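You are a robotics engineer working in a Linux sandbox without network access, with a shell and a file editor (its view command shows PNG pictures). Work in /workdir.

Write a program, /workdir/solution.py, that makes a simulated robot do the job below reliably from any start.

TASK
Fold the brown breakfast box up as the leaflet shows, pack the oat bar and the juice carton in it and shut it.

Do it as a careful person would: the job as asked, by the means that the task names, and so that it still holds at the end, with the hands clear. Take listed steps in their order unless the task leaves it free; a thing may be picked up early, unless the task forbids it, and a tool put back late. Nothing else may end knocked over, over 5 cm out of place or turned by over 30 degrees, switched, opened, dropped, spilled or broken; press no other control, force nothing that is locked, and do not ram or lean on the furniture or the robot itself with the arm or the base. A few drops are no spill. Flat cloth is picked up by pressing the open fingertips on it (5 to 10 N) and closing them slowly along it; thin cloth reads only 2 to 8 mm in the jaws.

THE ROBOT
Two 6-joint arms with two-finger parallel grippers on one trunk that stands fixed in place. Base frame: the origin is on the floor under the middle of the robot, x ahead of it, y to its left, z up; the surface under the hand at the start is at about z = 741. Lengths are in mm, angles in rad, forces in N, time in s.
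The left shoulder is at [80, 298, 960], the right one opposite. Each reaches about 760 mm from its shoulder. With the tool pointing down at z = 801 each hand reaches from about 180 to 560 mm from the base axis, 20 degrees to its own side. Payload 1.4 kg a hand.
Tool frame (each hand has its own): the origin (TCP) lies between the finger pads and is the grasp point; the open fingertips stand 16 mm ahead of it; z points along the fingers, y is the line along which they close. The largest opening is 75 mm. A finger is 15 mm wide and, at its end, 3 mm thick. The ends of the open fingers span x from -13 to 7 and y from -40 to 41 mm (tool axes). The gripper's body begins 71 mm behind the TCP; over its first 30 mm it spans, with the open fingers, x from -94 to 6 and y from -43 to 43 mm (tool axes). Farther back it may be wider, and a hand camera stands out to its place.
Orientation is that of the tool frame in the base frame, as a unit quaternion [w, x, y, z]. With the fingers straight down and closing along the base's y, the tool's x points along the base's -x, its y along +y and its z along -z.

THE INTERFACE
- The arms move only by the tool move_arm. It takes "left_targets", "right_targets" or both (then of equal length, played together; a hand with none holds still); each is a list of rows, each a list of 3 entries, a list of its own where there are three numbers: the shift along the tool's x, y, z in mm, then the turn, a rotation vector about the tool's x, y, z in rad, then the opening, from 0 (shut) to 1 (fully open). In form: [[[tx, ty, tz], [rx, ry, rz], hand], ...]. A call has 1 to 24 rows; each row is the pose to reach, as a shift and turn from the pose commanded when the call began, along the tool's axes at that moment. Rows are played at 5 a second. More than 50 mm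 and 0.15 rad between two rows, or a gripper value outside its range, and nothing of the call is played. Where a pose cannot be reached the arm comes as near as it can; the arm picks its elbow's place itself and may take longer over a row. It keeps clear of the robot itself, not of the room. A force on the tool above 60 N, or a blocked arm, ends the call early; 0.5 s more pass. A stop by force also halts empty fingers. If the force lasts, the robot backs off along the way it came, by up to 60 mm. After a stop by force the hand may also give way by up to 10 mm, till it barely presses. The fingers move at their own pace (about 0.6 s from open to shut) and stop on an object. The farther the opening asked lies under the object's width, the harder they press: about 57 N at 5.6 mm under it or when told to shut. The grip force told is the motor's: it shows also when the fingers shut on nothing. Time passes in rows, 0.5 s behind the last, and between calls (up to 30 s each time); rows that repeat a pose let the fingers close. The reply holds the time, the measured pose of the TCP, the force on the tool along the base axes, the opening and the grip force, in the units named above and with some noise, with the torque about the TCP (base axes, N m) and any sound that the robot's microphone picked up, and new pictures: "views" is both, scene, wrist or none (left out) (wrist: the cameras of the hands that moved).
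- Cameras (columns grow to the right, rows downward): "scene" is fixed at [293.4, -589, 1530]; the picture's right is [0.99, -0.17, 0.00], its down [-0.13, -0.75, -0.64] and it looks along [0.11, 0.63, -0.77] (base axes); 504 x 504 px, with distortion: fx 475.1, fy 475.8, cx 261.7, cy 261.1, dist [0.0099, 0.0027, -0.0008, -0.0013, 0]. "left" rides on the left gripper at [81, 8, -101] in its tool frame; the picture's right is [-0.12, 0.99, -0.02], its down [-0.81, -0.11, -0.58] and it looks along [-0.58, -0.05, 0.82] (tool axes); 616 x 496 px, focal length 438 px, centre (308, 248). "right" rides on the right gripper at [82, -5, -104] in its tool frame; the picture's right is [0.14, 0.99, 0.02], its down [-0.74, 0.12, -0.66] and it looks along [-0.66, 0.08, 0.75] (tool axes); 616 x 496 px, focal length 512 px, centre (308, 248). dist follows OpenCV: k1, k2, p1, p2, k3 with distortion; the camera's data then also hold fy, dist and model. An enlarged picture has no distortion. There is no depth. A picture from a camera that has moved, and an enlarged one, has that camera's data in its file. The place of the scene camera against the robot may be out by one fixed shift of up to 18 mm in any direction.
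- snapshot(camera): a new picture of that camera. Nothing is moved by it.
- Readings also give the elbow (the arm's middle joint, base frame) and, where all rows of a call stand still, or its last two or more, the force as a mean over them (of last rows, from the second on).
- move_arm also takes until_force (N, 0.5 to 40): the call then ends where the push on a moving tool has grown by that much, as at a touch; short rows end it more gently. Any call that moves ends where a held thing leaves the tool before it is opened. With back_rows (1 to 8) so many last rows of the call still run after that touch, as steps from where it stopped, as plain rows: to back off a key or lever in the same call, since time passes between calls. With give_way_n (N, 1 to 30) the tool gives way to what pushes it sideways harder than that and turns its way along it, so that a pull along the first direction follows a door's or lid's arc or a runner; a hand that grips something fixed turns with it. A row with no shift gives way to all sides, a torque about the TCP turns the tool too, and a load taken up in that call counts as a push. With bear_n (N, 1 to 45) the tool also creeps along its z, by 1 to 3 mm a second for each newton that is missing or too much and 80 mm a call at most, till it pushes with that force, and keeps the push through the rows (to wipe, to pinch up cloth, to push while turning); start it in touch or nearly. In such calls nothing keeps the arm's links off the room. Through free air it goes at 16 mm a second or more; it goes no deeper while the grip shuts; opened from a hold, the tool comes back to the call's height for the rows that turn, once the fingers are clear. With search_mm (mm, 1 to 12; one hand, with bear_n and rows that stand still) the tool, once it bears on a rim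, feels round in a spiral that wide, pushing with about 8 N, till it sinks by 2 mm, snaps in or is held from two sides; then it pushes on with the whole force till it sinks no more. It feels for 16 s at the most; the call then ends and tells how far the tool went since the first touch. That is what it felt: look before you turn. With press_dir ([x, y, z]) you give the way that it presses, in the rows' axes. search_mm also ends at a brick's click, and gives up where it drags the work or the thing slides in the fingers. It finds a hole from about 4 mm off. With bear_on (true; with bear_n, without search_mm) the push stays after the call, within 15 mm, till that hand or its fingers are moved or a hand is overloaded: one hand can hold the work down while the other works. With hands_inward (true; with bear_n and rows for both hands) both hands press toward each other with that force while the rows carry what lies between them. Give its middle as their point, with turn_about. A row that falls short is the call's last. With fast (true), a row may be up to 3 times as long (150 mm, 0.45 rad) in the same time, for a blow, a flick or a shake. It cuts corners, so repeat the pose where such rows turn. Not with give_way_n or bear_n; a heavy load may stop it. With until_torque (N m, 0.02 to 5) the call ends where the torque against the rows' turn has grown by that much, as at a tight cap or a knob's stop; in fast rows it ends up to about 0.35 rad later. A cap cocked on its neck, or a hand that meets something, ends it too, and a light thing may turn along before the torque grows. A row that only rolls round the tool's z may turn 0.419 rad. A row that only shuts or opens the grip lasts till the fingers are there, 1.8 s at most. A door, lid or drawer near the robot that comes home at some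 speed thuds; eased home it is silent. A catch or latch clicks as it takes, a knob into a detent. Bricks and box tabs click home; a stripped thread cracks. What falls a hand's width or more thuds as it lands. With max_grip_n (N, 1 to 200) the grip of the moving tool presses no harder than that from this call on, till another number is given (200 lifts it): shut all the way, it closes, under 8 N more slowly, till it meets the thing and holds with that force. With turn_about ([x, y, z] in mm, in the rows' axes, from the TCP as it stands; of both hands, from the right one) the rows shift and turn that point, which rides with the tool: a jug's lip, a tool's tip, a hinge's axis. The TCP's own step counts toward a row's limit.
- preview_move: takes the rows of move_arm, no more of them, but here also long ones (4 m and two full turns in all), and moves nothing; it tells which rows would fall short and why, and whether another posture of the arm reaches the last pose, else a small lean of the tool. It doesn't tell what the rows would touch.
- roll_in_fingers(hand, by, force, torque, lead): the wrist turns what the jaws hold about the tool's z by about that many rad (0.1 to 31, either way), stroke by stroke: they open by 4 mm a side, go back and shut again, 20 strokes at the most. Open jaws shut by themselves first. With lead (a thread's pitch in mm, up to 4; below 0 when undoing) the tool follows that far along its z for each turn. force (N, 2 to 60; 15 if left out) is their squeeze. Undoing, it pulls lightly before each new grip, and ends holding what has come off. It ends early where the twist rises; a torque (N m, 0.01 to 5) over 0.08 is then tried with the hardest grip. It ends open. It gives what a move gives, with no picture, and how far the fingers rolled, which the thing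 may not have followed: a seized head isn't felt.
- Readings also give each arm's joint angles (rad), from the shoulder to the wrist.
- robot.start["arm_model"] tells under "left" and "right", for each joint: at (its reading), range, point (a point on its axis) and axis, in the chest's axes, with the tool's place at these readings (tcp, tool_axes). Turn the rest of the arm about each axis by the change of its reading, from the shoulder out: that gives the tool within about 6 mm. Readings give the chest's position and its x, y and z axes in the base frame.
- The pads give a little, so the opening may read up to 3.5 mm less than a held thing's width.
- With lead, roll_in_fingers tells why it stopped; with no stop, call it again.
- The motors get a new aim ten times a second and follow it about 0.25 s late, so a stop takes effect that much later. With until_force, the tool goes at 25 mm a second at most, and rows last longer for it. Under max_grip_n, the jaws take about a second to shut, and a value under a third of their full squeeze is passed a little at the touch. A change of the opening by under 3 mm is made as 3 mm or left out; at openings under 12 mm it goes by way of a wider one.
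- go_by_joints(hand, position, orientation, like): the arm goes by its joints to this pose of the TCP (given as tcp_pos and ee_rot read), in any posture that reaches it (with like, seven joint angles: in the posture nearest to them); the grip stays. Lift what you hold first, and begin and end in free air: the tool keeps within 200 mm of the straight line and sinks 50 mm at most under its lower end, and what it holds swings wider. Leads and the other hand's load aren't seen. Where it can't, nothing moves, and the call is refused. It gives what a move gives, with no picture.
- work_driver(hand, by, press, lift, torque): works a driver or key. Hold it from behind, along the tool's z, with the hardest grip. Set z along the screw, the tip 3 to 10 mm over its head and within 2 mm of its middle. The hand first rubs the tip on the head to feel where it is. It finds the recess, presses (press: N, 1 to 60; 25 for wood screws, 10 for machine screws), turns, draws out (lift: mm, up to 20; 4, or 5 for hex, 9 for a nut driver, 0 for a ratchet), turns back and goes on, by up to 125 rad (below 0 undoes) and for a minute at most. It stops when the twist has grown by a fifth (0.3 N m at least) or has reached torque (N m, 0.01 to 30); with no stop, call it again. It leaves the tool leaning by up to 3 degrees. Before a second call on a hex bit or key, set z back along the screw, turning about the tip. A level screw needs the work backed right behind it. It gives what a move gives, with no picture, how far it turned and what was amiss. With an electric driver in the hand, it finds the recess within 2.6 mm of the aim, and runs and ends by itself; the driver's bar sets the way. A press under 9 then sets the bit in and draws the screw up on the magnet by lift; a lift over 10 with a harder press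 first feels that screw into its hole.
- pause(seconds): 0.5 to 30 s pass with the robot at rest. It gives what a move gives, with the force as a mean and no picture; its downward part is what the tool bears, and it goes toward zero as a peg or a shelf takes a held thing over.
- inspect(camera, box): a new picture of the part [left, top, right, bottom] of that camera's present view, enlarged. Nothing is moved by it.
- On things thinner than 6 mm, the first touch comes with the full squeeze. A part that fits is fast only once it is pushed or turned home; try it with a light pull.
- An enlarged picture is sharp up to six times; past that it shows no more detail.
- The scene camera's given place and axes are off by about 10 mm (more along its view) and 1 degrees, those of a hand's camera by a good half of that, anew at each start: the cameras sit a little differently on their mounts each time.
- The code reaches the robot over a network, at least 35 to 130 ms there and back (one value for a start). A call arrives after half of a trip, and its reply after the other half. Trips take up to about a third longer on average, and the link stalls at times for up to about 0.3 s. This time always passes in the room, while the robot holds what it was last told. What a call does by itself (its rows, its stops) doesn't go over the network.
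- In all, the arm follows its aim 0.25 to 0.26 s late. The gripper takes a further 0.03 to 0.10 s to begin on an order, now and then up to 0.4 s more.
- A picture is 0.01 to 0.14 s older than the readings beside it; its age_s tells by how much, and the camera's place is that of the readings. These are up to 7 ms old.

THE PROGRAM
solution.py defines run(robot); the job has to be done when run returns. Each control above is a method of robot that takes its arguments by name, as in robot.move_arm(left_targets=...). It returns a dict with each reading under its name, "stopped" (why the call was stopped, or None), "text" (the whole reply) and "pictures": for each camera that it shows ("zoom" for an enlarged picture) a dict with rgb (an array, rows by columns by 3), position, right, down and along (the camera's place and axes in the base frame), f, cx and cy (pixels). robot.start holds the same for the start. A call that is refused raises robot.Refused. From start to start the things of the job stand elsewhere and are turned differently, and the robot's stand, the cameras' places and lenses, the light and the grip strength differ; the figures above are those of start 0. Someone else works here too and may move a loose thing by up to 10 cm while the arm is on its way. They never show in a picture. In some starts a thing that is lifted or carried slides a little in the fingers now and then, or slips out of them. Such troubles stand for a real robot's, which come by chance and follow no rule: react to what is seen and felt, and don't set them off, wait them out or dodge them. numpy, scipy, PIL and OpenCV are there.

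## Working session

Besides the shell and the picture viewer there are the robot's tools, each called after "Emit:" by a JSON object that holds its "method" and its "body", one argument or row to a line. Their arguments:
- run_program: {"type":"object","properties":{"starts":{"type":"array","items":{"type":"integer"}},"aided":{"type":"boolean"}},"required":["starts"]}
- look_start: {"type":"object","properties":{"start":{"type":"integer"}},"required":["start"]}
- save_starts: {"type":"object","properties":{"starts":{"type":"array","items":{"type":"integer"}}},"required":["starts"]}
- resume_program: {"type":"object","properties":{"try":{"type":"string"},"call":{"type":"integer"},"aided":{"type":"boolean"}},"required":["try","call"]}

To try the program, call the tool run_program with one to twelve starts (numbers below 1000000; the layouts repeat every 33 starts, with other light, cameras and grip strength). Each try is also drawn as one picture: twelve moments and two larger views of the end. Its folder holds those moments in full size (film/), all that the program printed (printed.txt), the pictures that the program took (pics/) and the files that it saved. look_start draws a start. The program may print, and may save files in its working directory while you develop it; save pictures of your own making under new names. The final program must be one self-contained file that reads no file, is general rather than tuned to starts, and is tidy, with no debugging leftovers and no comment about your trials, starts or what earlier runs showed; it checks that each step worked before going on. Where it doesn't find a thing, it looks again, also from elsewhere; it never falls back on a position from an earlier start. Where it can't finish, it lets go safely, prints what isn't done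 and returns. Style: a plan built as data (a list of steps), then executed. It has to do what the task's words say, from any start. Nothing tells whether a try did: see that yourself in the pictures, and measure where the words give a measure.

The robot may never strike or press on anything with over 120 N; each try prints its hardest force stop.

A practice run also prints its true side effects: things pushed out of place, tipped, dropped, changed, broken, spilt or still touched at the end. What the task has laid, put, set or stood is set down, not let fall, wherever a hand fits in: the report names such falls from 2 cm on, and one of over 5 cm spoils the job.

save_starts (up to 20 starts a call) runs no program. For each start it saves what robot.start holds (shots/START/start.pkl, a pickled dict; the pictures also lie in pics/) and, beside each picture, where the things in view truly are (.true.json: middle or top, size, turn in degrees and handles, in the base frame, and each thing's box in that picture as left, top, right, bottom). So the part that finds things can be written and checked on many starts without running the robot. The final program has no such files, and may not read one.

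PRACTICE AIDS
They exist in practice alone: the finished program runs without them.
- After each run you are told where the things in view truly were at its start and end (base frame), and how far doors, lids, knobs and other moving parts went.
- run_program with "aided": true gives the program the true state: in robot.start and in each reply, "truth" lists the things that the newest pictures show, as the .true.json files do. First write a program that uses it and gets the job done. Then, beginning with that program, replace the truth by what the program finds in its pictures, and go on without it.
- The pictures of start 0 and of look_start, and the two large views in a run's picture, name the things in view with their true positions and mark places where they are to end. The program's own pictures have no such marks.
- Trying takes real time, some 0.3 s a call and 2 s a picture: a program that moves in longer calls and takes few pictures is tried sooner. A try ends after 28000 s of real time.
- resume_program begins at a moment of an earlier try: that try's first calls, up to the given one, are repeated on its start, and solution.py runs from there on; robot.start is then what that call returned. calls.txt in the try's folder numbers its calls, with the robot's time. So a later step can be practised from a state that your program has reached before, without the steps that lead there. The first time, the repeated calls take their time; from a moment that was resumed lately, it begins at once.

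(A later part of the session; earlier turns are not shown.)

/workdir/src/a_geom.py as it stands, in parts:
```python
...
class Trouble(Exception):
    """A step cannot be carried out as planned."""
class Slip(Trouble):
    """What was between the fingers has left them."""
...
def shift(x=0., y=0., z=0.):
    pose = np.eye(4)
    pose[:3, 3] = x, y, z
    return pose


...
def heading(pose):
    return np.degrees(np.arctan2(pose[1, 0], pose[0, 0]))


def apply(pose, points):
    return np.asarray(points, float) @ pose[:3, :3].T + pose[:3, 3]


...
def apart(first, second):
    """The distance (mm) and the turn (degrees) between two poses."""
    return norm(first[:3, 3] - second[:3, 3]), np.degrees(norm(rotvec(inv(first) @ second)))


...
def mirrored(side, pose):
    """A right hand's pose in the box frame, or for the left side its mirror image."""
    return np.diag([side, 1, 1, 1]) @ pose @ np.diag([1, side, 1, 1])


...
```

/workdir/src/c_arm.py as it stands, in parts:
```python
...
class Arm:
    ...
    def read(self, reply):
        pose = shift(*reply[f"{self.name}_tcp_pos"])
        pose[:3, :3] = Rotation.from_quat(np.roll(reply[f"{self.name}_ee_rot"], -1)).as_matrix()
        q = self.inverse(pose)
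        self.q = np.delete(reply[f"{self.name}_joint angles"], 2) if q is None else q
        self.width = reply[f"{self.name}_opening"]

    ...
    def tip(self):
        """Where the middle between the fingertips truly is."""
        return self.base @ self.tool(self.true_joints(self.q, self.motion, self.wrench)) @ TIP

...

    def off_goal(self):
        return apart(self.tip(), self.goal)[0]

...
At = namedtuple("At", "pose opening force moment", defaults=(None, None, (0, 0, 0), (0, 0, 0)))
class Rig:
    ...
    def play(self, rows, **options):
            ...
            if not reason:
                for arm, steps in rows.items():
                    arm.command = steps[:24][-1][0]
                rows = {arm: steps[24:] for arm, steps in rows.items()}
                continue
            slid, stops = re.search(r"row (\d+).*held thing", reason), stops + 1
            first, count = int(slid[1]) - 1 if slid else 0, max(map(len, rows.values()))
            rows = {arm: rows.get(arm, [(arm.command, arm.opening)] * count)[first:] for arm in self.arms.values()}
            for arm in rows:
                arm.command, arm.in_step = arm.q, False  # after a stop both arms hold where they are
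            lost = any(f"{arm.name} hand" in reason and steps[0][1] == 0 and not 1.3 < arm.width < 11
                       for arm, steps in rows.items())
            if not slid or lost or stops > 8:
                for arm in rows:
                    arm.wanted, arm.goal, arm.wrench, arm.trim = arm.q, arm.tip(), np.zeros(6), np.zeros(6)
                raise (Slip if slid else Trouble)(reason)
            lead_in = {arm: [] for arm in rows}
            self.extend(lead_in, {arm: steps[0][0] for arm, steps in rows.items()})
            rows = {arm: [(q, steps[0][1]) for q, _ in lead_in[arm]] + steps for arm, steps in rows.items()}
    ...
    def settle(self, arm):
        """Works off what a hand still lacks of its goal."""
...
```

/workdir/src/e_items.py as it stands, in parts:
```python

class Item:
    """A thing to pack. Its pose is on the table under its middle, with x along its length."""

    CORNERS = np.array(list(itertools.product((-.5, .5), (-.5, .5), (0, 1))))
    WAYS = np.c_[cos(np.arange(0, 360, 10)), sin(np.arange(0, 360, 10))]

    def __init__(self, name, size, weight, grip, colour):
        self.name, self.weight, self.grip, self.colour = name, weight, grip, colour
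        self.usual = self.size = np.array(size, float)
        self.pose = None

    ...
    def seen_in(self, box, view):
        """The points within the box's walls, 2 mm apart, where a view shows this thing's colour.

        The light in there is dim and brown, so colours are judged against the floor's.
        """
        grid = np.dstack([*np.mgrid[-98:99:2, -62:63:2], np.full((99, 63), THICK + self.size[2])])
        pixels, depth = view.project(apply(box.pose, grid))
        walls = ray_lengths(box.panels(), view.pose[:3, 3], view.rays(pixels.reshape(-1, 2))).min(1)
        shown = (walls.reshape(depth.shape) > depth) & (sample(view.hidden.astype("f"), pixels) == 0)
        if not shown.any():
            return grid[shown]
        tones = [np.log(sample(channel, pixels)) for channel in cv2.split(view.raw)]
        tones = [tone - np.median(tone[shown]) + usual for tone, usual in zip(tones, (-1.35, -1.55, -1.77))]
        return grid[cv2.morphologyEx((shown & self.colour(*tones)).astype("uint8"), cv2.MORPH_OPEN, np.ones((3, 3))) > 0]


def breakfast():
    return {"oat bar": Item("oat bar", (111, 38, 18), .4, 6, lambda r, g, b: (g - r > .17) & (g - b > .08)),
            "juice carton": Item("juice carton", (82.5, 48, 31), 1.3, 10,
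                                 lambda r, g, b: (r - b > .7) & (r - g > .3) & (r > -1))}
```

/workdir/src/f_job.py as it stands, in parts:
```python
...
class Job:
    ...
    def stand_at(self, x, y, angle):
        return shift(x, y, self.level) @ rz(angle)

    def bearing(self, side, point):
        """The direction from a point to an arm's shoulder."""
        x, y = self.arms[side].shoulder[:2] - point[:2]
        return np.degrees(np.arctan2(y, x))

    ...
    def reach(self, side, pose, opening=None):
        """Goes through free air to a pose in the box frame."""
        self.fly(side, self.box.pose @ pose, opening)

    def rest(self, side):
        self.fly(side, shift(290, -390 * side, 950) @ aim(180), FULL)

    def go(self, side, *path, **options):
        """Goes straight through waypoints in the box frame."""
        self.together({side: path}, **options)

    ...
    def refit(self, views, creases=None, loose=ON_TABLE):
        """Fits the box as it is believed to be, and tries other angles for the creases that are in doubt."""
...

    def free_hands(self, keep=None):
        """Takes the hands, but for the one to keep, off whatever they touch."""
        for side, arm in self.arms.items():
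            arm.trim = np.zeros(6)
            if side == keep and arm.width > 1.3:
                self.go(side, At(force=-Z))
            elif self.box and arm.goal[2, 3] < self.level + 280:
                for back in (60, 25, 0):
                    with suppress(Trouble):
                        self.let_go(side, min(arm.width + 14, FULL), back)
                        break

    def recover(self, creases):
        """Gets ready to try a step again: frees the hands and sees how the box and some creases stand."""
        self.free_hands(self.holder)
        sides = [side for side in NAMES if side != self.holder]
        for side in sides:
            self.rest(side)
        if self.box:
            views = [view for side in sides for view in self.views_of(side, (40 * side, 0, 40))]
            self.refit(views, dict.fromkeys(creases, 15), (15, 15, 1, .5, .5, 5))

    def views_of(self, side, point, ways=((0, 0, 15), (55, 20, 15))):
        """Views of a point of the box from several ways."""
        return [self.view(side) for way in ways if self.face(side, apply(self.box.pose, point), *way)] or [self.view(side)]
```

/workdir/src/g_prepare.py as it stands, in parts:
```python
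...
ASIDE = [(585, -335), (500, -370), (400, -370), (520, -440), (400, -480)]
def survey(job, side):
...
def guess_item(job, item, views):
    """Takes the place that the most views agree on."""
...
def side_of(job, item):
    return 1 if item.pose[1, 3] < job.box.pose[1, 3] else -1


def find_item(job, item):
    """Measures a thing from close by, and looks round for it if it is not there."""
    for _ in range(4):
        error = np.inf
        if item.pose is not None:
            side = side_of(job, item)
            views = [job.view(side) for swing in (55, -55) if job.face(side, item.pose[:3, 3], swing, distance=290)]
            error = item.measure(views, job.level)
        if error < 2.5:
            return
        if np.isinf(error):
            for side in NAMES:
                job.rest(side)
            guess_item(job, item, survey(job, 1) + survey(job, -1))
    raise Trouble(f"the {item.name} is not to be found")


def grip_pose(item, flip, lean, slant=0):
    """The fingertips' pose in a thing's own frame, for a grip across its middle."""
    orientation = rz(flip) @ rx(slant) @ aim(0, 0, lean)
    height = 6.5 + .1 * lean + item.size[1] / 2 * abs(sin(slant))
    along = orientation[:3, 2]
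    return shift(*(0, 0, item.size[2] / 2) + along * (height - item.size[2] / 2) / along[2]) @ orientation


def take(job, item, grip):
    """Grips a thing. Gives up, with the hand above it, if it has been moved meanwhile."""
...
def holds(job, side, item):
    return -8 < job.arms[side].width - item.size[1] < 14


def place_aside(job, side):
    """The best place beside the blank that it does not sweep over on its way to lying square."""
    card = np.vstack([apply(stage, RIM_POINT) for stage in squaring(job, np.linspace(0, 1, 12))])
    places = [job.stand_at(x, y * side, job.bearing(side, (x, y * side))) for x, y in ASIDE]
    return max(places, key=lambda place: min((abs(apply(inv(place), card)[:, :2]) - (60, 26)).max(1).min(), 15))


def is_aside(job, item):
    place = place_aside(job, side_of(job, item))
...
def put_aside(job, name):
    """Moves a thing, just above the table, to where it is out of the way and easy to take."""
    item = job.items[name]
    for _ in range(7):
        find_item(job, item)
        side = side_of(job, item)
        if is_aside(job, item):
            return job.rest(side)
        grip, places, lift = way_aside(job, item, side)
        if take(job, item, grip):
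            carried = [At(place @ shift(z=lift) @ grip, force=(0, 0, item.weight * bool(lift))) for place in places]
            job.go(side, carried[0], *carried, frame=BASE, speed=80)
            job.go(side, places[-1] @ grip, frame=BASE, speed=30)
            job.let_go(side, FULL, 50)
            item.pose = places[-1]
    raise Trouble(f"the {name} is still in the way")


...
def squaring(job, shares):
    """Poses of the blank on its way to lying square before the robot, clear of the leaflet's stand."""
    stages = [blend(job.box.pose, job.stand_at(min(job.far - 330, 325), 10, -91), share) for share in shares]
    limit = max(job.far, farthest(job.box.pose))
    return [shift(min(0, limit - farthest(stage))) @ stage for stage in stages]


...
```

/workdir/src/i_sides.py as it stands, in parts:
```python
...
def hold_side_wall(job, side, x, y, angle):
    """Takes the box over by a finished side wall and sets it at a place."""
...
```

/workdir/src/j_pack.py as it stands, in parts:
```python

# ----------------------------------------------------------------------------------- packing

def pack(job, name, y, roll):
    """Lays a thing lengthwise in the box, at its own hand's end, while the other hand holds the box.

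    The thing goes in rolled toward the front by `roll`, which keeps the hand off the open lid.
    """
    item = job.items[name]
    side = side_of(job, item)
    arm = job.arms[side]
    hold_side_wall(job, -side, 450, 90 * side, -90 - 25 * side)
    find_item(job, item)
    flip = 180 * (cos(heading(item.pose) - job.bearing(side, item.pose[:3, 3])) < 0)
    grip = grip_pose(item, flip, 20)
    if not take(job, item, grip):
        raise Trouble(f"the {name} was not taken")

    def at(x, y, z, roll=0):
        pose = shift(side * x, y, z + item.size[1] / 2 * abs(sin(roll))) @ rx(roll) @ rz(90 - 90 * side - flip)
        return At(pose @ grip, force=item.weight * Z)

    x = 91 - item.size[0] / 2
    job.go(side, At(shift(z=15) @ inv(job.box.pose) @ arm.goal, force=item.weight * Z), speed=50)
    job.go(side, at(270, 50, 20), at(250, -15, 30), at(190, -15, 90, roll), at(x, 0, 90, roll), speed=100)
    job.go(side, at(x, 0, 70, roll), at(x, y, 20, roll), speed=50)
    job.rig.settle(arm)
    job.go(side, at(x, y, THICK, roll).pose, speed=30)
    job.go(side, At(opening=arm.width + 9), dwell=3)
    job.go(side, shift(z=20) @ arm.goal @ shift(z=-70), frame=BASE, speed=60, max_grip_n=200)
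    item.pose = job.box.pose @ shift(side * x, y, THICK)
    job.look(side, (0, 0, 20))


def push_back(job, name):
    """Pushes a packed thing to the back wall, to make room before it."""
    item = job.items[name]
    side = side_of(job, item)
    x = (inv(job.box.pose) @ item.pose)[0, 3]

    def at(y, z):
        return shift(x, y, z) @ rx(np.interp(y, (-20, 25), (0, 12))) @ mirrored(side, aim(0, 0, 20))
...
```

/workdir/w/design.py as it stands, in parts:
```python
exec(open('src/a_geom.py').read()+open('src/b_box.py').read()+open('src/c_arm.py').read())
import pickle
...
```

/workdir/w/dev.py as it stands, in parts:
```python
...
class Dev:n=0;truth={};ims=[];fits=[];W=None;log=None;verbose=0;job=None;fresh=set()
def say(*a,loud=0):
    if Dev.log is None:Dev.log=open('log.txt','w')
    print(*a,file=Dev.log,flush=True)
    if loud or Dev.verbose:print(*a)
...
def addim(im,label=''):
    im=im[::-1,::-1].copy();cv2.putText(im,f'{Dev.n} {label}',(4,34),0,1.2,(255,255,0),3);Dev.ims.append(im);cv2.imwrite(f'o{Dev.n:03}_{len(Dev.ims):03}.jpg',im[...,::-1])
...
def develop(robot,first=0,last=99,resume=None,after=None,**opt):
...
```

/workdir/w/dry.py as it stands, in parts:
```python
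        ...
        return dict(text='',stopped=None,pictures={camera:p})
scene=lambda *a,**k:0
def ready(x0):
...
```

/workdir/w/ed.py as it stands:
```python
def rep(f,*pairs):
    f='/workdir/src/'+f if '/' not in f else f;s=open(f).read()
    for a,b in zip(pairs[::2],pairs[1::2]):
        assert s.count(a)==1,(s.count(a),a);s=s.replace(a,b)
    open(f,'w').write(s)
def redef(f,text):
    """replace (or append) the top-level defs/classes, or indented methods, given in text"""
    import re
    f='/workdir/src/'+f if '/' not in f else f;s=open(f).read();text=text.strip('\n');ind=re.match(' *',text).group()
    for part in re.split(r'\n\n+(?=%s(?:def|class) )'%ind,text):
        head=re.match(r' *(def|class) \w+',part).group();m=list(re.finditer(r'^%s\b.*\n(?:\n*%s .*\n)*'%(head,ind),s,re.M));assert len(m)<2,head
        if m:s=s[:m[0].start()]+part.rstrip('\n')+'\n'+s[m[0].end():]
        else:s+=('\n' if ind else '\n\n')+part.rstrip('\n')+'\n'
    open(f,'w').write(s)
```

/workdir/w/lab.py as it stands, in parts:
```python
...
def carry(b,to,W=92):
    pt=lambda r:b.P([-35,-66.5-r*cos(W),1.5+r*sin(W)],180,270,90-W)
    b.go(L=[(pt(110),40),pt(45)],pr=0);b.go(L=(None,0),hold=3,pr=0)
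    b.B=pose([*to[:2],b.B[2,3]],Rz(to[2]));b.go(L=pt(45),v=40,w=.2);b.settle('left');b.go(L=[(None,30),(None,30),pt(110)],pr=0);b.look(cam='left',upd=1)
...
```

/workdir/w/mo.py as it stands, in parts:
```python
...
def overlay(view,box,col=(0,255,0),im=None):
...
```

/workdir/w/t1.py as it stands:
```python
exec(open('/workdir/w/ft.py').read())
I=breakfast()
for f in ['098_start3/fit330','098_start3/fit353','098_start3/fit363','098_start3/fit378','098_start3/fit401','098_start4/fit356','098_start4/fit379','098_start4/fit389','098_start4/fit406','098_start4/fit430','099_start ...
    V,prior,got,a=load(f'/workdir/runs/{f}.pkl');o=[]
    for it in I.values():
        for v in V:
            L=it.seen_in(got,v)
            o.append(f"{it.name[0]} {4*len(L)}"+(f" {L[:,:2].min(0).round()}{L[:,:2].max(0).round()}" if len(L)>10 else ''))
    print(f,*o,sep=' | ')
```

```bash
cd /workdir && python - <<'E'
exec(open('w/ed.py').read())
rep('e_items.py','(-1.35, -1.55, -1.77)','FLOOR_TONES','class Item:','FLOOR_TONES = (-1.35, -1.55, -1.77)  # log colour of the box\'s inside against the grey table\n\n\nclass Item:')
rep('c_arm.py','''                for arm in rows:
                    arm.wanted, arm.goal, arm.wrench, arm.trim = arm.q, arm.tip(), np.zeros(6), np.zeros(6)
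''','''                for arm in rows:
                    arm.halt()
''','''    def off_goal(self):''','''    def halt(self):
        """Drops what was wanted, so that the next move begins where the hand is."""
        self.wanted, self.goal, self.wrench, self.trim = self.q, self.tip(), np.zeros(6), np.zeros(6)

    def off_goal(self):''')
rep('f_job.py','''            arm.trim = np.zeros(6)
            if side == keep and arm.width > 1.3:
                self.go(side, At(force=-Z))''','''            arm.halt()
            if side == keep and 1.3 < arm.width < 11:
                self.go(side, At(opening=0, force=-Z))''',
'''        sides = [side for side in NAMES if side != self.holder]
        for side in sides:
            self.rest(side)
        if self.box:
            views = [view for side in sides for view''','''        for side in self.free_sides():
            self.rest(side)
        if self.box:
            views = [view for side in self.free_sides() for view''',
'''    def free_hands(self''','''    def free_sides(self):
        return [side for side in NAMES if side != self.holder]

    def free_hands(self''')
rep('g_prepare.py','''            for side in NAMES:
                job.rest(side)
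            guess_item(job, item, survey(job, 1) + survey(job, -1))''','''            for side in job.free_sides():
                job.rest(side)
            guess_item(job, item, [view for side in job.free_sides() for view in survey(job, side)])''',
'''    card = np.vstack([apply(stage, RIM_POINT) for stage in squaring(job, np.linspace(0, 1, 12))])
    places = [job.stand_at(x, y * side, job.bearing(side, (x, y * side))) for x, y in ASIDE]
''','''    places = [job.stand_at(x, y * side, job.bearing(side, (x, y * side))) for x, y in ASIDE]
    if job.box.angles["back wall"] > 45:
        return places[0]
    card = np.vstack([apply(stage, RIM_POINT) for stage in squaring(job, np.linspace(0, 1, 12))])
''','''            return job.rest(side)
''','''            return
''')
open('src/j_pack.py','w').write('''

# ----------------------------------------------------------------------------------- packing

def look_inside(job, side, item):
    """Finds the box anew from above. Gives the place in it where a thing shows, if it does."""
    views = job.views_of(side, (-30 * side, 0, 20), [(0, 0, 0, 240), (15, 0, 15)])
    job.refit(views)
    points = max((item.seen_in(job.box, view) for view in views), key=len)
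    return shift(*(points.min(0) + points.max(0))[:2] / 2, THICK) if len(points) > 28 else None


def pack(job, name, y, roll):
    """Lays a thing lengthwise in the box, at its own hand's end, while the other hand holds the box.

    The thing goes in rolled toward the front by `roll`, which keeps the hand off the open lid.
    """
    def at(x, y, z, roll=0):
        pose = shift(side * x, y, z + item.size[1] / 2 * abs(sin(roll))) @ rx(roll) @ rz(90 - 90 * side - flip)
        return At(pose @ grip, force=item.weight * Z)

    item = job.items[name]
    side = side_of(job, item)
    arm = job.arms[side]
    hold_side_wall(job, -side, 450, 90 * side, -90 - 25 * side)
    if item.slipped and (place := look_inside(job, side, item)) is not None:
        item.pose = job.box.pose @ place
        return
    put_aside(job, name)
    flip = 180 * (cos(heading(item.pose) - job.bearing(side, item.pose[:3, 3])) < 0)
    grip, x = grip_pose(item, flip, 20), 91 - item.size[0] / 2
    if not take(job, item, grip):
        raise Trouble(f"the {name} was not taken")

    start = inv(job.box.pose) @ arm.goal
    way = [At(start), At(shift(z=15) @ start, force=item.weight * Z), at(270, 50, 20), at(250, -15, 30),
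           at(190, -15, 90, roll), at(x, 0, 90, roll), at(x, 0, 70, roll), at(x, y, 20, roll)]
    carry(job, side, item, way, (50, 100, 100, 100, 100, 50, 50))
    job.rig.settle(arm)
    job.go(side, at(x, y, THICK, roll).pose, speed=30)
    job.go(side, At(opening=arm.width + 9), dwell=3)
    job.go(side, shift(z=20) @ arm.goal @ shift(z=-70), frame=BASE, speed=60, max_grip_n=200)
    item.pose = job.box.pose @ shift(side * x, y, THICK)
    if look_inside(job, side, item) is None:
        raise Slip(f"the {name} does not show in the box")
''')
E
```

```text
(no output)
```

```bash
cd /workdir && python - <<'E'
exec(open('w/ed.py').read())
rep('j_pack.py','if item.slipped and (place','if apart(item.pose, job.box.pose)[0] < 220 and (place',
'''    way = [At(start), At(shift(z=15) @ start, force=item.weight * Z), at(270, 50, 20), at(250, -15, 30),
           at(190, -15, 90, roll), at(x, 0, 90, roll), at(x, 0, 70, roll), at(x, y, 20, roll)]
    carry(job, side, item, way, (50, 100, 100, 100, 100, 50, 50))
    job.rig.settle(arm)
    job.go(side, at(x, y, THICK, roll).pose, speed=30)
''','''    carry(job, side, item, [start, shift(z=15) @ start, at(270, 50, 20), at(250, -15, 30), at(190, -15, 90, roll),
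                            *[at(x, 0, 90, roll)] * 2, at(x, 0, 70, roll), at(x, y, 20, roll)])
    job.rig.settle(arm)
    job.go(side, at(x, y, THICK, roll), speed=30)
''','''        pose = shift(side * x, y, z + item.size[1] / 2 * abs(sin(roll))) @ rx(roll) @ rz(90 - 90 * side - flip)
        return At(pose @ grip, force=item.weight * Z)
''','''        return shift(side * x, y, z + item.size[1] / 2 * abs(sin(roll))) @ rx(roll) @ rz(90 - 90 * side - flip) @ grip
''','''    item.pose = job.box.pose @ shift(side * x, y, THICK)
    if look_inside(job, side, item) is None:
        raise Slip(f"the {name} does not show in the box")
''','''    if look_inside(job, side, item) is None:
        raise Trouble(f"the {name} does not show in the box")


def push_back(job, name):
    """Pushes a packed thing to the back wall, to make room before it."""
    def at(y, z):
        return shift(x, y, z) @ rx(np.interp(y, (-20, 25), (0, 12))) @ mirrored(side, aim(0, 0, 20))

    item, side = job.items[name], job.free_sides()[0]
    x, before = np.clip((inv(job.box.pose) @ item.pose)[:2, 3] - (0, 42), (-45, -52), (45, -20))
    job.reach(side, at(before, 90), 0)
    job.go(side, at(before, 10), speed=80)
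    job.rig.settle(job.arms[side])
    job.go(side, At(at(60 - item.size[1], 10), force=.7 * Y), speed=50, dwell=3)
    job.go(side, at(-5, 12), at(-20, 90), speed=80)
    place = look_inside(job, side, item)
    if place is None or place[1, 3] < 25:
        raise Trouble(f"the {name} is not at the back wall")
''','''def pack(job''','''def carry(job, side, item, way):
    """Takes a gripped thing along a way in the box frame. Where the arm is stopped, it brings the thing back."""
    arm = job.arms[side]
    try:
        job.go(side, *[At(pose, force=item.weight * Z) for pose in way], speed=70)
        if not holds(job, side, item):
            raise Slip(f"the {item.name} has slipped")
    except Trouble:
        if holds(job, side, item):
            arm.halt()
            nearest = np.argmin([apart(arm.goal, job.box.pose @ pose)[0] for pose in way])
            job.go(side, *way[nearest::-1], speed=50)
        raise
    finally:
        item.pose = job.stand_at(*arm.goal[:2, 3], heading(arm.goal))


def pack(job''')
E
cat > solution.py <<'E'
exec(open('/workdir/w/dev.py').read())
TRIES=1
def run(robot):develop(robot,first=16,last=19,resume=('099_start7',331))
E
cat >> w/dry.py <<'E'
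E
sed -i "s/^scene=lambda/Item.seen_in=lambda s,b,v:np.array([(0,45,0)]*40)\nscene=lambda/" w/dry.py; python w/dry.py 2>&1 | cut -c1-170 | tail -50
```

```text
== 331: 16 pack the oat bar
  gap 333 r ['hold_side_wall:116'] fw:-10f58@0.0 rfe:-8f41@0.7 rbe:5f2@0.8 row:-8f41@0.7 rwt:-7f34@0.7 riw:-9f41@0.7
  gap 334 r ['hold_side_wall:118'] rfe:-3f34@0.1 rbe:5f2@0.1 row:-2f2@0.1 rwt:-7f34@0.1 riw:-8f41@0.1
  gap 335 r ['hold_side_wall:119'] rfe:-3f34@0.5 rbe:6f2@0.5 row:-2f2@1.0 rwt:-7f34@1.0 riw:-9f41@1.0
   # 339 0.88/522 moved [0.1 0.2 0. ] 0.2 
   i 343 oat bar 0.4 [585.9 331. ] 4 [105.6  36.2  18. ] 
  gap 346 l ['take:106'] table:7f2@1.0
  gap 347 l ['take:108'] table:7f2@0.1 oat:-2f10@0.1
  gap 348 l ['carry:17'] oat:-2f10@0.0
  gap 351 l ['pack:55'] oat:-2f4@1.0
  gap 352 l ['pack:56'] f:5f2@0.1 oat:3f2@0.1
  gap 353 l ['pack:57'] oat:5f2@0.1
   # 355 0.52/93 moved [-1.1  0.7  0.1] 0.2 
== 355: 17 push the oat bar to the back
  gap 357 l ['push_back:70'] f:5f2@1.0
  gap 358 l ['push_back:72'] f:5f2@0.6 oat:-2f10@0.6
  gap 359 l ['push_back:73'] f:6f2@0.1 oat:-2f7@0.1
   # 361 0.54/95 moved [-1.2  0.7  0.2] 0.0 
== 361: 18 pack the juice carton
  gap 364 l ['hold_side_wall:110'] lfe:-2f2@0.1 lbe:5f2@0.1 low:-4f10@0.1 lwt:-6f34@0.1 liw:-6f34@0.1
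  gap 365 r ['hold_side_wall:112'] rfe:-5f18@0.2 row:-4f34@0.2 rwt:-7f34@0.1 riw:-6f41@0.1
  gap 366 r ['hold_side_wall:112'] rwt:4f28@0.1 riw:4f28@0.1
  gap 369 l ['hold_side_wall:116'] rfe:-7f34@0.0 row:-8f41@0.0 rwt:-7f34@0.0 riw:-8f41@0.1 lfe:-7f41@0.8 lbe:6f2@0.9 low:-7f41@0.8 lwt:-7f34@0.8 liw:-8f41@0.8
  gap 371 l ['hold_side_wall:118'] lfe:-3f34@0.1 lbe:6f2@0.1 low:-3f7@0.1 lwt:-7f34@0.1 liw:-7f41@0.1
  gap 372 l ['hold_side_wall:119'] lfe:-2f34@0.5 lbe:6f2@0.5 low:-3f7@1.0 lwt:-7f34@0.5 liw:-7f34@0.5
   # 376 0.73/521 moved [0.2 0.1 0.1] -0.2 
   i 380 juice carton 0.5 [ 584.1 -336.1] -4 [76.9 44.7 30.1] 
  gap 383 r ['take:106'] table:7f2@1.0
  gap 384 r ['take:108'] table:7f2@0.1 jui:-4f23@0.1
  gap 385 r ['carry:17'] flap:5L3@0.9 jui:-4f23@0.0
  gap 388 r ['pack:55'] jui:-3f18@1.0
  gap 389 r ['pack:56'] f:7f2@0.1 fw:6f58@0.1 jui:3f2@0.1
  gap 390 r ['pack:57'] jui:2f7@0.1
   # 392 0.70/119 moved [0.  0.7 0.1] -0.2 
== 392: end
done 7s
```

```bash
cd /workdir && python - <<'E'
exec(open('w/ed.py').read())
rep('j_pack.py','''    """Finds the box anew from above. Gives the place in it where a thing shows, if it does."""
    views = job.views_of(side, (-30 * side, 0, 20), [(0, 0, 0, 240), (15, 0, 15)])
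    job.refit(views)
''','''    """Finds the box anew. Gives the place in it where a thing shows, if it does."""
    steep, views = job.views_of(side, (-40 * side, 0, 20), [(0, 0, 0, 240)]), job.views_of(side, (0, 0, 20))
    job.refit(views)
''','for view in views), key=len)','for view in steep + views), key=len)')
E
cat >> w/dev.py <<'E'
_seen_in=Item.seen_in
def seen_in(s,box,view):
    P=_seen_in(s,box,view);say(f'   in {Dev.n} {s.name[0]} {len(P)}',*([P.min(0)[:2],P.max(0)[:2]] if len(P) else []))
    if Dev.inside:addim(overlay(view,None))
    return P
Item.seen_in=seen_in;Dev.inside=0
E
sed -i "s/331))/331),inside=1)/" solution.py
```

```text
(no output)
```

Emit:
{"method": "resume_program", "body": {
  "try": "099_start7",
  "call": 331,
  "aided": true
}}

```text
start 7: the program ran to its end; ended at 975 s after 84 calls; force stops 0; side effects: togo left side is still touched; togo left inner is still touched; picture: runs/100_start7/film.png
truly, at the start (base frame, mm): brown breakfast box middle [358.0, 55.0, 732.0], turned -47.0 degrees; oat bar middle [328.0, 465.0, 740.0], turned 43.0 degrees; brown breakfast box inside top [361.0, 58.0, 734.0], turned -47.0 degrees; brown breakfast box front wall middle [284.0, -13.0, 732.0], turned to 0.0 degrees (shut 90.0, open 0.0); brown breakfast box right front ear middle [376.0, -112.0, 732.0], turned to -0.0 degrees (shut 90.0, open 0.0); brown breakfast box right outer wall middle [455.0, -50.0, 732.0], turned to 0.0 degrees (shut 90.0, open 0.0); brown breakfast box right wall top middle [481.0, -78.0, 732.0], turned to 0.0 degrees (shut 90.0, open 0.0); brown breakfast box right inner wall middle [506.0, -105.0, 732.0], turned to 0.0 degrees (shut 90.0, open 0.0); brown breakfast box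 left front ear middle [194.0, 87.0, 732.0], turned to -0.0 degrees (shut 90.0, open 0.0); brown breakfast box back wall middle [433.0, 124.0, 732.0], turned to -0.0 degrees (shut 90.0, open 0.0); brown breakfast box right back ear middle [523.0, 23.0, 732.0], turned to 0.0 degrees (shut 90.0, open 0.0); brown breakfast box left outer wall middle [261.0, 160.0, 732.0], turned to 0.0 degrees (shut 90.0, open 0.0); brown breakfast box left wall top middle [236.0, 188.0, 732.0], turned to 0.0 degrees (shut 90.0, open 0.0); brown breakfast box left back ear middle [340.0, 222.0, 732.0], turned to 0.0 degrees (shut 90.0, open 0.0); brown breakfast box left inner wall middle [211.0, 216.0, 732.0], turned to 0.0 degrees (shut 90.0, open 0.0); brown breakfast box left lid wing middle [423.0, 282.0, 732.0], turned to 0.0 degrees (shut 90.0, open 0.0)
truly, at the end (base frame, mm): brown breakfast box middle [439.0, 90.0, 732.0], turned -115.0 degrees; oat bar middle [499.0, 108.0, 743.0], turned -115.0 degrees; brown breakfast box inside top [443.0, 88.0, 734.0], turned -115.0 degrees; juice carton middle [398.0, 46.0, 749.0], turned 154.0 degrees; brown breakfast box left inner wall middle [483.0, 182.0, 768.0], turned to 97.0 degrees (shut 90.0, open 0.0); brown breakfast box left outer wall middle [486.0, 188.0, 767.0], turned to 90.0 degrees (shut 90.0, open 0.0); brown breakfast box left wall top middle [484.0, 185.0, 802.0], turned to 83.4 degrees (shut 90.0, open 0.0); brown breakfast box left back ear middle [518.0, 169.0, 766.0], turned to 89.6 degrees (shut 90.0, open 0.0); brown breakfast box right wall top middle [394.0, -5.0, 801.0], turned to 90.9 degrees (shut 90.0, open 0.0); brown breakfast box right front ear middle [361.0, 11.0, 766.0], turned to 89.6 degrees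 (shut 90.0, open 0.0); brown breakfast box right outer wall middle [393.0, -8.0, 767.0], turned to 89.6 degrees (shut 90.0, open 0.0); brown breakfast box right inner wall middle [396.0, -2.0, 767.0], turned to 88.5 degrees (shut 90.0, open 0.0); brown breakfast box right lid wing middle [448.0, -50.0, 867.0], turned to 0.0 degrees (shut 90.0, open 0.0); brown breakfast box right back ear middle [428.0, -21.0, 766.0], turned to 89.6 degrees (shut 90.0, open 0.0); brown breakfast box front wall middle [379.0, 118.0, 767.0], turned to 89.5 degrees (shut 90.0, open 0.0); brown breakfast box left lid wing middle [553.0, 172.0, 867.0], turned to 0.5 degrees (shut 90.0, open 0.0)
truly, parts that move: brown breakfast box front wall turns from 90 (shut) to 0 (open) degrees: 0 at the start, 0 to 89.5 on the way, 89.5 at the end; brown breakfast box right front ear turns from 90 (shut) to 0 (open) degrees: -0 at the start, -0 to 90 on the way, 89.6 at the end; brown breakfast box right outer wall turns from 90 (shut) to 0 (open) degrees: 0 at the start, 0 to 90.3 on the way, 89.6 at the end; brown breakfast box right wall top turns from 90 (shut) to 0 (open) degrees: 0 at the start, 0 to 93.8 on the way, 90.9 at the end; brown breakfast box right inner wall turns from 90 (shut) to 0 (open) degrees: 0 at the start, 0 to 88.5 on the way, 88.5 at the end; brown breakfast box left front ear turns from 90 (shut) to 0 (open) degrees: -0 at the start, -0 to 90 on the way, 89.6 at the end; brown breakfast box back wall turns from 90 (shut) to 0 (open) degrees: -0 at the start, -0 to 89.4 on the way, 89.4 at the end; brown breakfast box right back ear turns from 90 (shut) to 0 (open) degrees: 0 at the start, 0 to 90 on the way, 89.6 at the end
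done 356s
```

```bash
cd /workdir && w/lg | cut -c1-130
```

```text
100_start7
== 331: 16 pack the oat bar
333 r [105 -5 35] e[-1.8 -1.8 -0.6] f[0.3 0.5 -0.3] w21.6
336 r [105 -5 35] e[-0.9 1.7 0.8] f[0. -1.1 1.1] w8.7
337 r [105 -5 35] e[-1. 2. 1.1] f[0. -1. -1.] w8.7
 # 341 0.90/550 moved [-2.8 3.3 0.1] 0.4 ERR [-1.2 -0.4 0.1] 0.0
 i 345 oat bar 0.6 [585.6 331.3] 4 [104.6 35.8 17.8] ERR [0.6 -1. -0.6] 0 true size [107.0, 37.0, 18.0]
348 l [0 0 8] e[-3. 0.4 -1.3] f[-0.1 -0.1 1.1] w59.6
351 l [-319 300 8] e[-1.9 -3.7 -2.9] f[0. -0.2 1.8] w37.0
354 l [-39 20 33] e[-5.3 -1.4 -3.1] f[0.3 -0. 1. ] w37.0
357 l [-39 20 16] e[-6.4 -2.3 -1.6] f[0.4 0.1 1. ] w37.0
358 l [-39 20 16] e[-3.9 -1.5 -1. ] f[0.1 -0. 0.7] w45.9
359 l [428 -28 832] e[0.3 0.1 2.1] f[-0.1 0.1 0.1] w45.9
 # 364 0.91/536 moved [0.6 -0.1 -0.1] 0.0 ERR [-0.8 -0.5 -0. ] 0.1
 in 364 o 156 [-62. 0.] [-4. 32.]
 in 364 o 95 [-30. 6.] [6. 32.]
 in 364 o 0
== 364: 17 push the oat bar to the back
366 l [-39 -22 10] e[-3.9 -2.2 -2. ] f[0.5 0.3 -0.2] w0.0
369 l [-39 24 10] e[-0.6 1.8 1.4] f[0.1 0.4 0.4] w0.0
370 l [-39 -20 90] e[3.2 2.1 3. ] f[-0.2 -0.2 -0.5] w0.0
 # 375 0.90/519 moved [0.4 0.5 0. ] 0.1 ERR [-0.5 -0.3 0. ] 0.1
 in 375 o 189 [-58. 30.] [8. 62.]
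 in 375 o 109 [-38. 30.] [6. 62.]
 in 375 o 0
== 375: 18 pack the juice carton
377 l [-105 -5 35] e[-6.8 0.9 -2.3] f[0.4 -0.8 1.8] w29.7
378 l [-105 -5 35] e[-0.6 0.9 -2.1] f[-0.6 -1.2 2.7] w8.7
379 r [107 -10 35] e[-1.7 2.1 0.6] f[-0. -1.6 2.1] w29.7
380 r [439 -211 837] e[1.9 1.4 -1.1] f[-2. -0.8 2.7] w29.7
384 l [-105 -5 35] e[-0. -1.6 -1.7] f[0.1 0.2 0. ] w21.6
387 l [-105 -5 35] e[0.1 0. -0.5] f[0.1 -1.3 1.8] w8.7
388 l [-105 -5 35] e[0.2 0.2 -0.3] f[0.1 -1.2 -0.5] w8.7
 # 392 0.82/568 moved [1.9 -3.1 0.7] -0.1 ERR [1.9 -0.9 0.7] -0.1
 i 396 juice carton 1.5 [584.3 -336. ] -4 [76.8 44.7 30.1] ERR [-0.4 -1.3 -0.4] -0 true size [45.0, 77.0, 31.0]
399 r [2 0 8] e[-1.4 0.2 -0.5] f[-0.1 0. 0.7] w68.9
402 r [326 308 7] e[0.6 -2.5 2.1] f[-0.3 0.8 -1.4] w43.7
405 r [50 -16 30] e[3.3 -2.3 -2.1] f[-0.2 0.3 1.6] w43.7
408 r [50 -16 13] e[3.4 -2.6 0. ] f[-0.3 0.3 0.2] w43.7
409 r [50 -16 13] e[0.2 -1.4 0.4] f[0.5 0.1 1.3] w52.6
410 r [404 28 832] e[1. 1.8 -0.7] f[0.1 -0.1 -0.4] w52.6
 # 415 0.90/499 moved [-2.7 0.1 -0.3] -0.1 ERR [1. -0.3 0.3] -0.1
 in 415 j 57 [56. -28.] [66. -8.]
 in 415 j 47 [12. -26.] [64. 38.]
 in 415 j 0
== 415: end
done 356s
```

View /workdir/w/m.png

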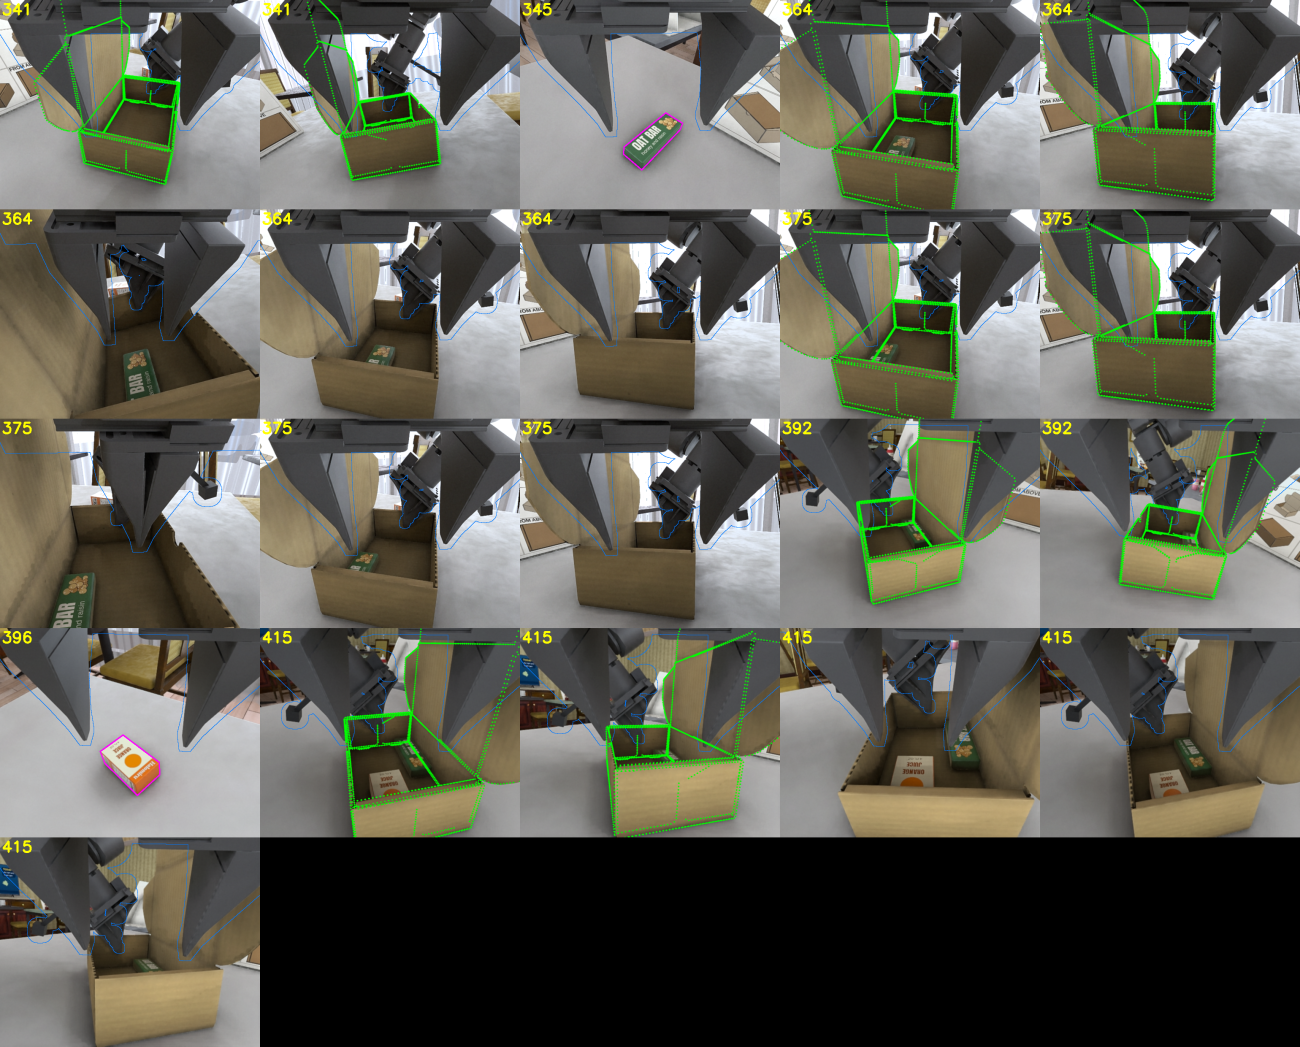

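```bash
cd /workdir && python - <<'E'
exec(open('w/ed.py').read())
rep('e_items.py','''    def __init__(self, name, size, weight, grip, colour):
        self.name, self.weight, self.grip, self.colour = name, weight, grip, colour
''','''    def __init__(self, name, size, weight, grip, colour, pale=False):
        self.name, self.weight, self.grip, self.colour, self.pale = name, weight, grip, colour, pale
''','''        tones = [tone - np.median(tone[shown]) + usual for tone, usual in zip(tones, FLOOR_TONES)]
        return grid[cv2.morphologyEx((shown & self.colour(*tones)).astype("uint8"), cv2.MORPH_OPEN, np.ones((3, 3))) > 0]
''','''        red, green, blue = (tone - np.median(tone[shown]) + usual for tone, usual in zip(tones, FLOOR_TONES))
        shown &= self.colour(red, green, blue) | self.pale & (blue > -1.3) & (red - blue < .33)
        return grid[cv2.morphologyEx(shown.astype("uint8"), cv2.MORPH_OPEN, np.ones((4, 4))) > 0]
''','(r > -1))}','(r > -1), pale=True)}')
rep('j_pack.py','grip, x = grip_pose(item, flip, 20), 91 - item.size[0] / 2','grip, x = grip_pose(item, flip, 20), min(91 - item.size[0] / 2, 40)')
E
sed -i "s/'099_start7\/fit410'\]/'099_start7\/fit410','100_start7\/fit375','100_start7\/fit392','100_start7\/fit415']/" w/t1.py; python w/t1.py | sed -E 's/(o [0-9]+) \[[^|]*/\1 /g'
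```

```text
098_start3/fit330 | o 0 | o 0 | j 0 | j 0
098_start3/fit353 | o 1124 | o 532 | j 680 [-76.  14.][64. 62.] | j 436 [-60.  20.][ 2. 62.]
098_start3/fit363 | o 1208 | o 600 | j 408 [-74.  40.][-30.  54.] | j 384 [-58.  42.][-34.  56.]
098_start3/fit378 | o 1988 | o 300 | j 556 [-54.  38.][-2. 52.] | j 680 [-50.  42.][ 4. 56.]
098_start3/fit401 | o 1352 | o 384 | j 2248 [-52. -40.][54. 62.] | j 840 [-46. -38.][36. 48.]
098_start4/fit356 | o 0 | o 0 | j 364 [-30.  58.][40. 62.] | j 0
098_start4/fit379 | o 356 | o 0 | j 936 [-56.   4.][50. 62.] | j 196 [-14.  52.][ 2. 62.]
098_start4/fit389 | o 456 | o 0 | j 788 [-56.  30.][-6. 62.] | j 208 [-16.  52.][ 2. 62.]
098_start4/fit406 | o 648 | o 264 | j 680 [-24.  30.][26. 62.] | j 692 [-20.  36.][30. 50.]
098_start4/fit430 | o 624 | o 0 | j 3544 [-46. -40.][74. 62.] | j 736 [-10. -40.][12. 44.]
099_start7/fit339 | o 0 | o 0 | j 0 | j 424 [-2. 38.][98. 62.]
099_start7/fit362 | o 260 | o 0 | j 1048 [-56.  -2.][50. 62.] | j 672 [26. 20.][98. 62.]
099_start7/fit372 | o 416 | o 0 | j 152 [-54.  40.][-44.  52.] | j 600 [26. 50.][84. 62.]
099_start7/fit388 | o 160 | o 64 | j 748 [-56.  38.][-6. 52.] | j 1300 [-52.  28.][ 4. 56.]
099_start7/fit410 | o 544 | o 112 | j 2368 [-60. -36.][68. 52.] | j 1088 [-46.  22.][ 6. 46.]
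100_start7/fit375 | o 308 | o 0 | j 232 [-54.  24.][-8. 52.] | j 632 [24. 48.][84. 62.]
100_start7/fit392 | o 96 | o 64 | j 788 [-58.  38.][-8. 52.] | j 1412 [-52.  24.][16. 62.]
100_start7/fit415 | o 468 | o 80 | j 2360 [-60. -40.][66. 52.] | j 1008 [-48.  24.][ 4. 46.]
```

```bash
cd /workdir && python - <<'E'
exec(open('w/ed.py').read())
rep('e_items.py','''    def __init__(self, name, size, weight, grip, colour, pale=False):
        self.name, self.weight, self.grip, self.colour, self.pale = name, weight, grip, colour, pale
''','''    def __init__(self, name, size, weight, grip, colour):
        self.name, self.weight, self.grip, self.colour = name, weight, grip, colour
''','''        red, green, blue = (tone - np.median(tone[shown]) + usual for tone, usual in zip(tones, FLOOR_TONES))
        shown &= self.colour(red, green, blue) | self.pale & (blue > -1.3) & (red - blue < .33)
        return grid[cv2.morphologyEx(shown.astype("uint8"), cv2.MORPH_OPEN, np.ones((4, 4))) > 0]
''','''        shown &= self.colour(*(tone - np.median(tone[shown]) + usual for tone, usual in zip(tones, FLOOR_TONES)))
        return grid[cv2.morphologyEx(shown.astype("uint8"), cv2.MORPH_OPEN, np.ones((3, 3))) > 0]
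''','(r > -1), pale=True)}','(r > -1))}')
rep('j_pack.py','grip, x = grip_pose(item, flip, 20), min(91 - item.size[0] / 2, 40)','grip, x = grip_pose(item, flip, 20), min(91 - item.size[0] / 2, 36)')
E
python w/t1.py | sed -E 's/\[[^|]*//g' | tail -4; cat > solution.py <<'E'
exec(open('/workdir/w/dev.py').read())
def run(robot):develop(robot)
E
python w/dry.py 'first=6' 'before=ready(325)' 2>&1 | grep -v '^  gap' | cut -c1-150 | grep -E '^==|TROUBLE|RETRY|done|Error' | tail -8; python w/dry.py 'first=6' 'before=ready(325)' 2>&1 | grep -E 'arm:|trunk:|stand:' | cut -c1-170
```

```text
099_start7/fit410 | o 976 | o 220 | j 216 | j 0
100_start7/fit375 | o 472 | o 0 | j 0 | j 0
100_start7/fit392 | o 556 | o 292 | j 92 | j 0
100_start7/fit415 | o 888 | o 200 | j 156 | j 0
== 188: 18 pack the juice carton
== 221: 19 fold the tuck flap
== 241: 20 set the box down
== 251: 21 fold the wings into the box
== 284: 22 tuck the flap in
== 328: 23 press the lid shut
== 341: end
done 69s
```

```bash
cd /workdir && python - <<'E'
exec(open('w/ed.py').read())
redef('j_pack.py','''
def look_inside(job, side, item):
    """Finds the box anew. Gives the place in it where a thing shows, if it does."""
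    def own_points(view):
        """The points of the thing's colour that are not part of another thing's print."""
        own = item.seen_in(job.box, view)[:, :2]
        others = np.vstack([other.seen_in(job.box, view)[:, :2] for other in job.items.values() if other is not item])
        return own[(norm(own[:, None] - others, axis=-1) > 12).all(1)]

    steep, views = job.views_of(side, (-40 * side, 0, 20), [(0, 0, 0, 240)]), job.views_of(side, (0, 0, 20))
    job.refit(views)
    points = max(map(own_points, steep + views), key=len)
    return shift(*(points.min(0) + points.max(0)) / 2, THICK) if len(points) > 24 else None
''')
E
python w/dry.py 'first=16' 'last=19' "resume=('099_start7',331)" 2>&1 | tail -3
```

```text
RETRY 512 the oat bar is not to be found ['pack:51', 'put_aside:161', 'find_item:88']
Could not pack the oat bar (attempt 3): the oat bar is not to be found.
TROUBLE 512 could not pack the oat bar ['carry_out:45']
```

```bash
cd /workdir && sed -i "s/np.array(\[(0,45,0)\]\*40)/np.array([(0,45 if s.name[0]=='o' else -20,0)]*40)/" w/dry.py; python w/dry.py 'first=16' 'last=19' "resume=('099_start7',331)" 2>&1 | tail -2; cat solution.py
```

```text
== 401: end
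done 8s
exec(open('/workdir/w/dev.py').read())
def run(robot):develop(robot)
```

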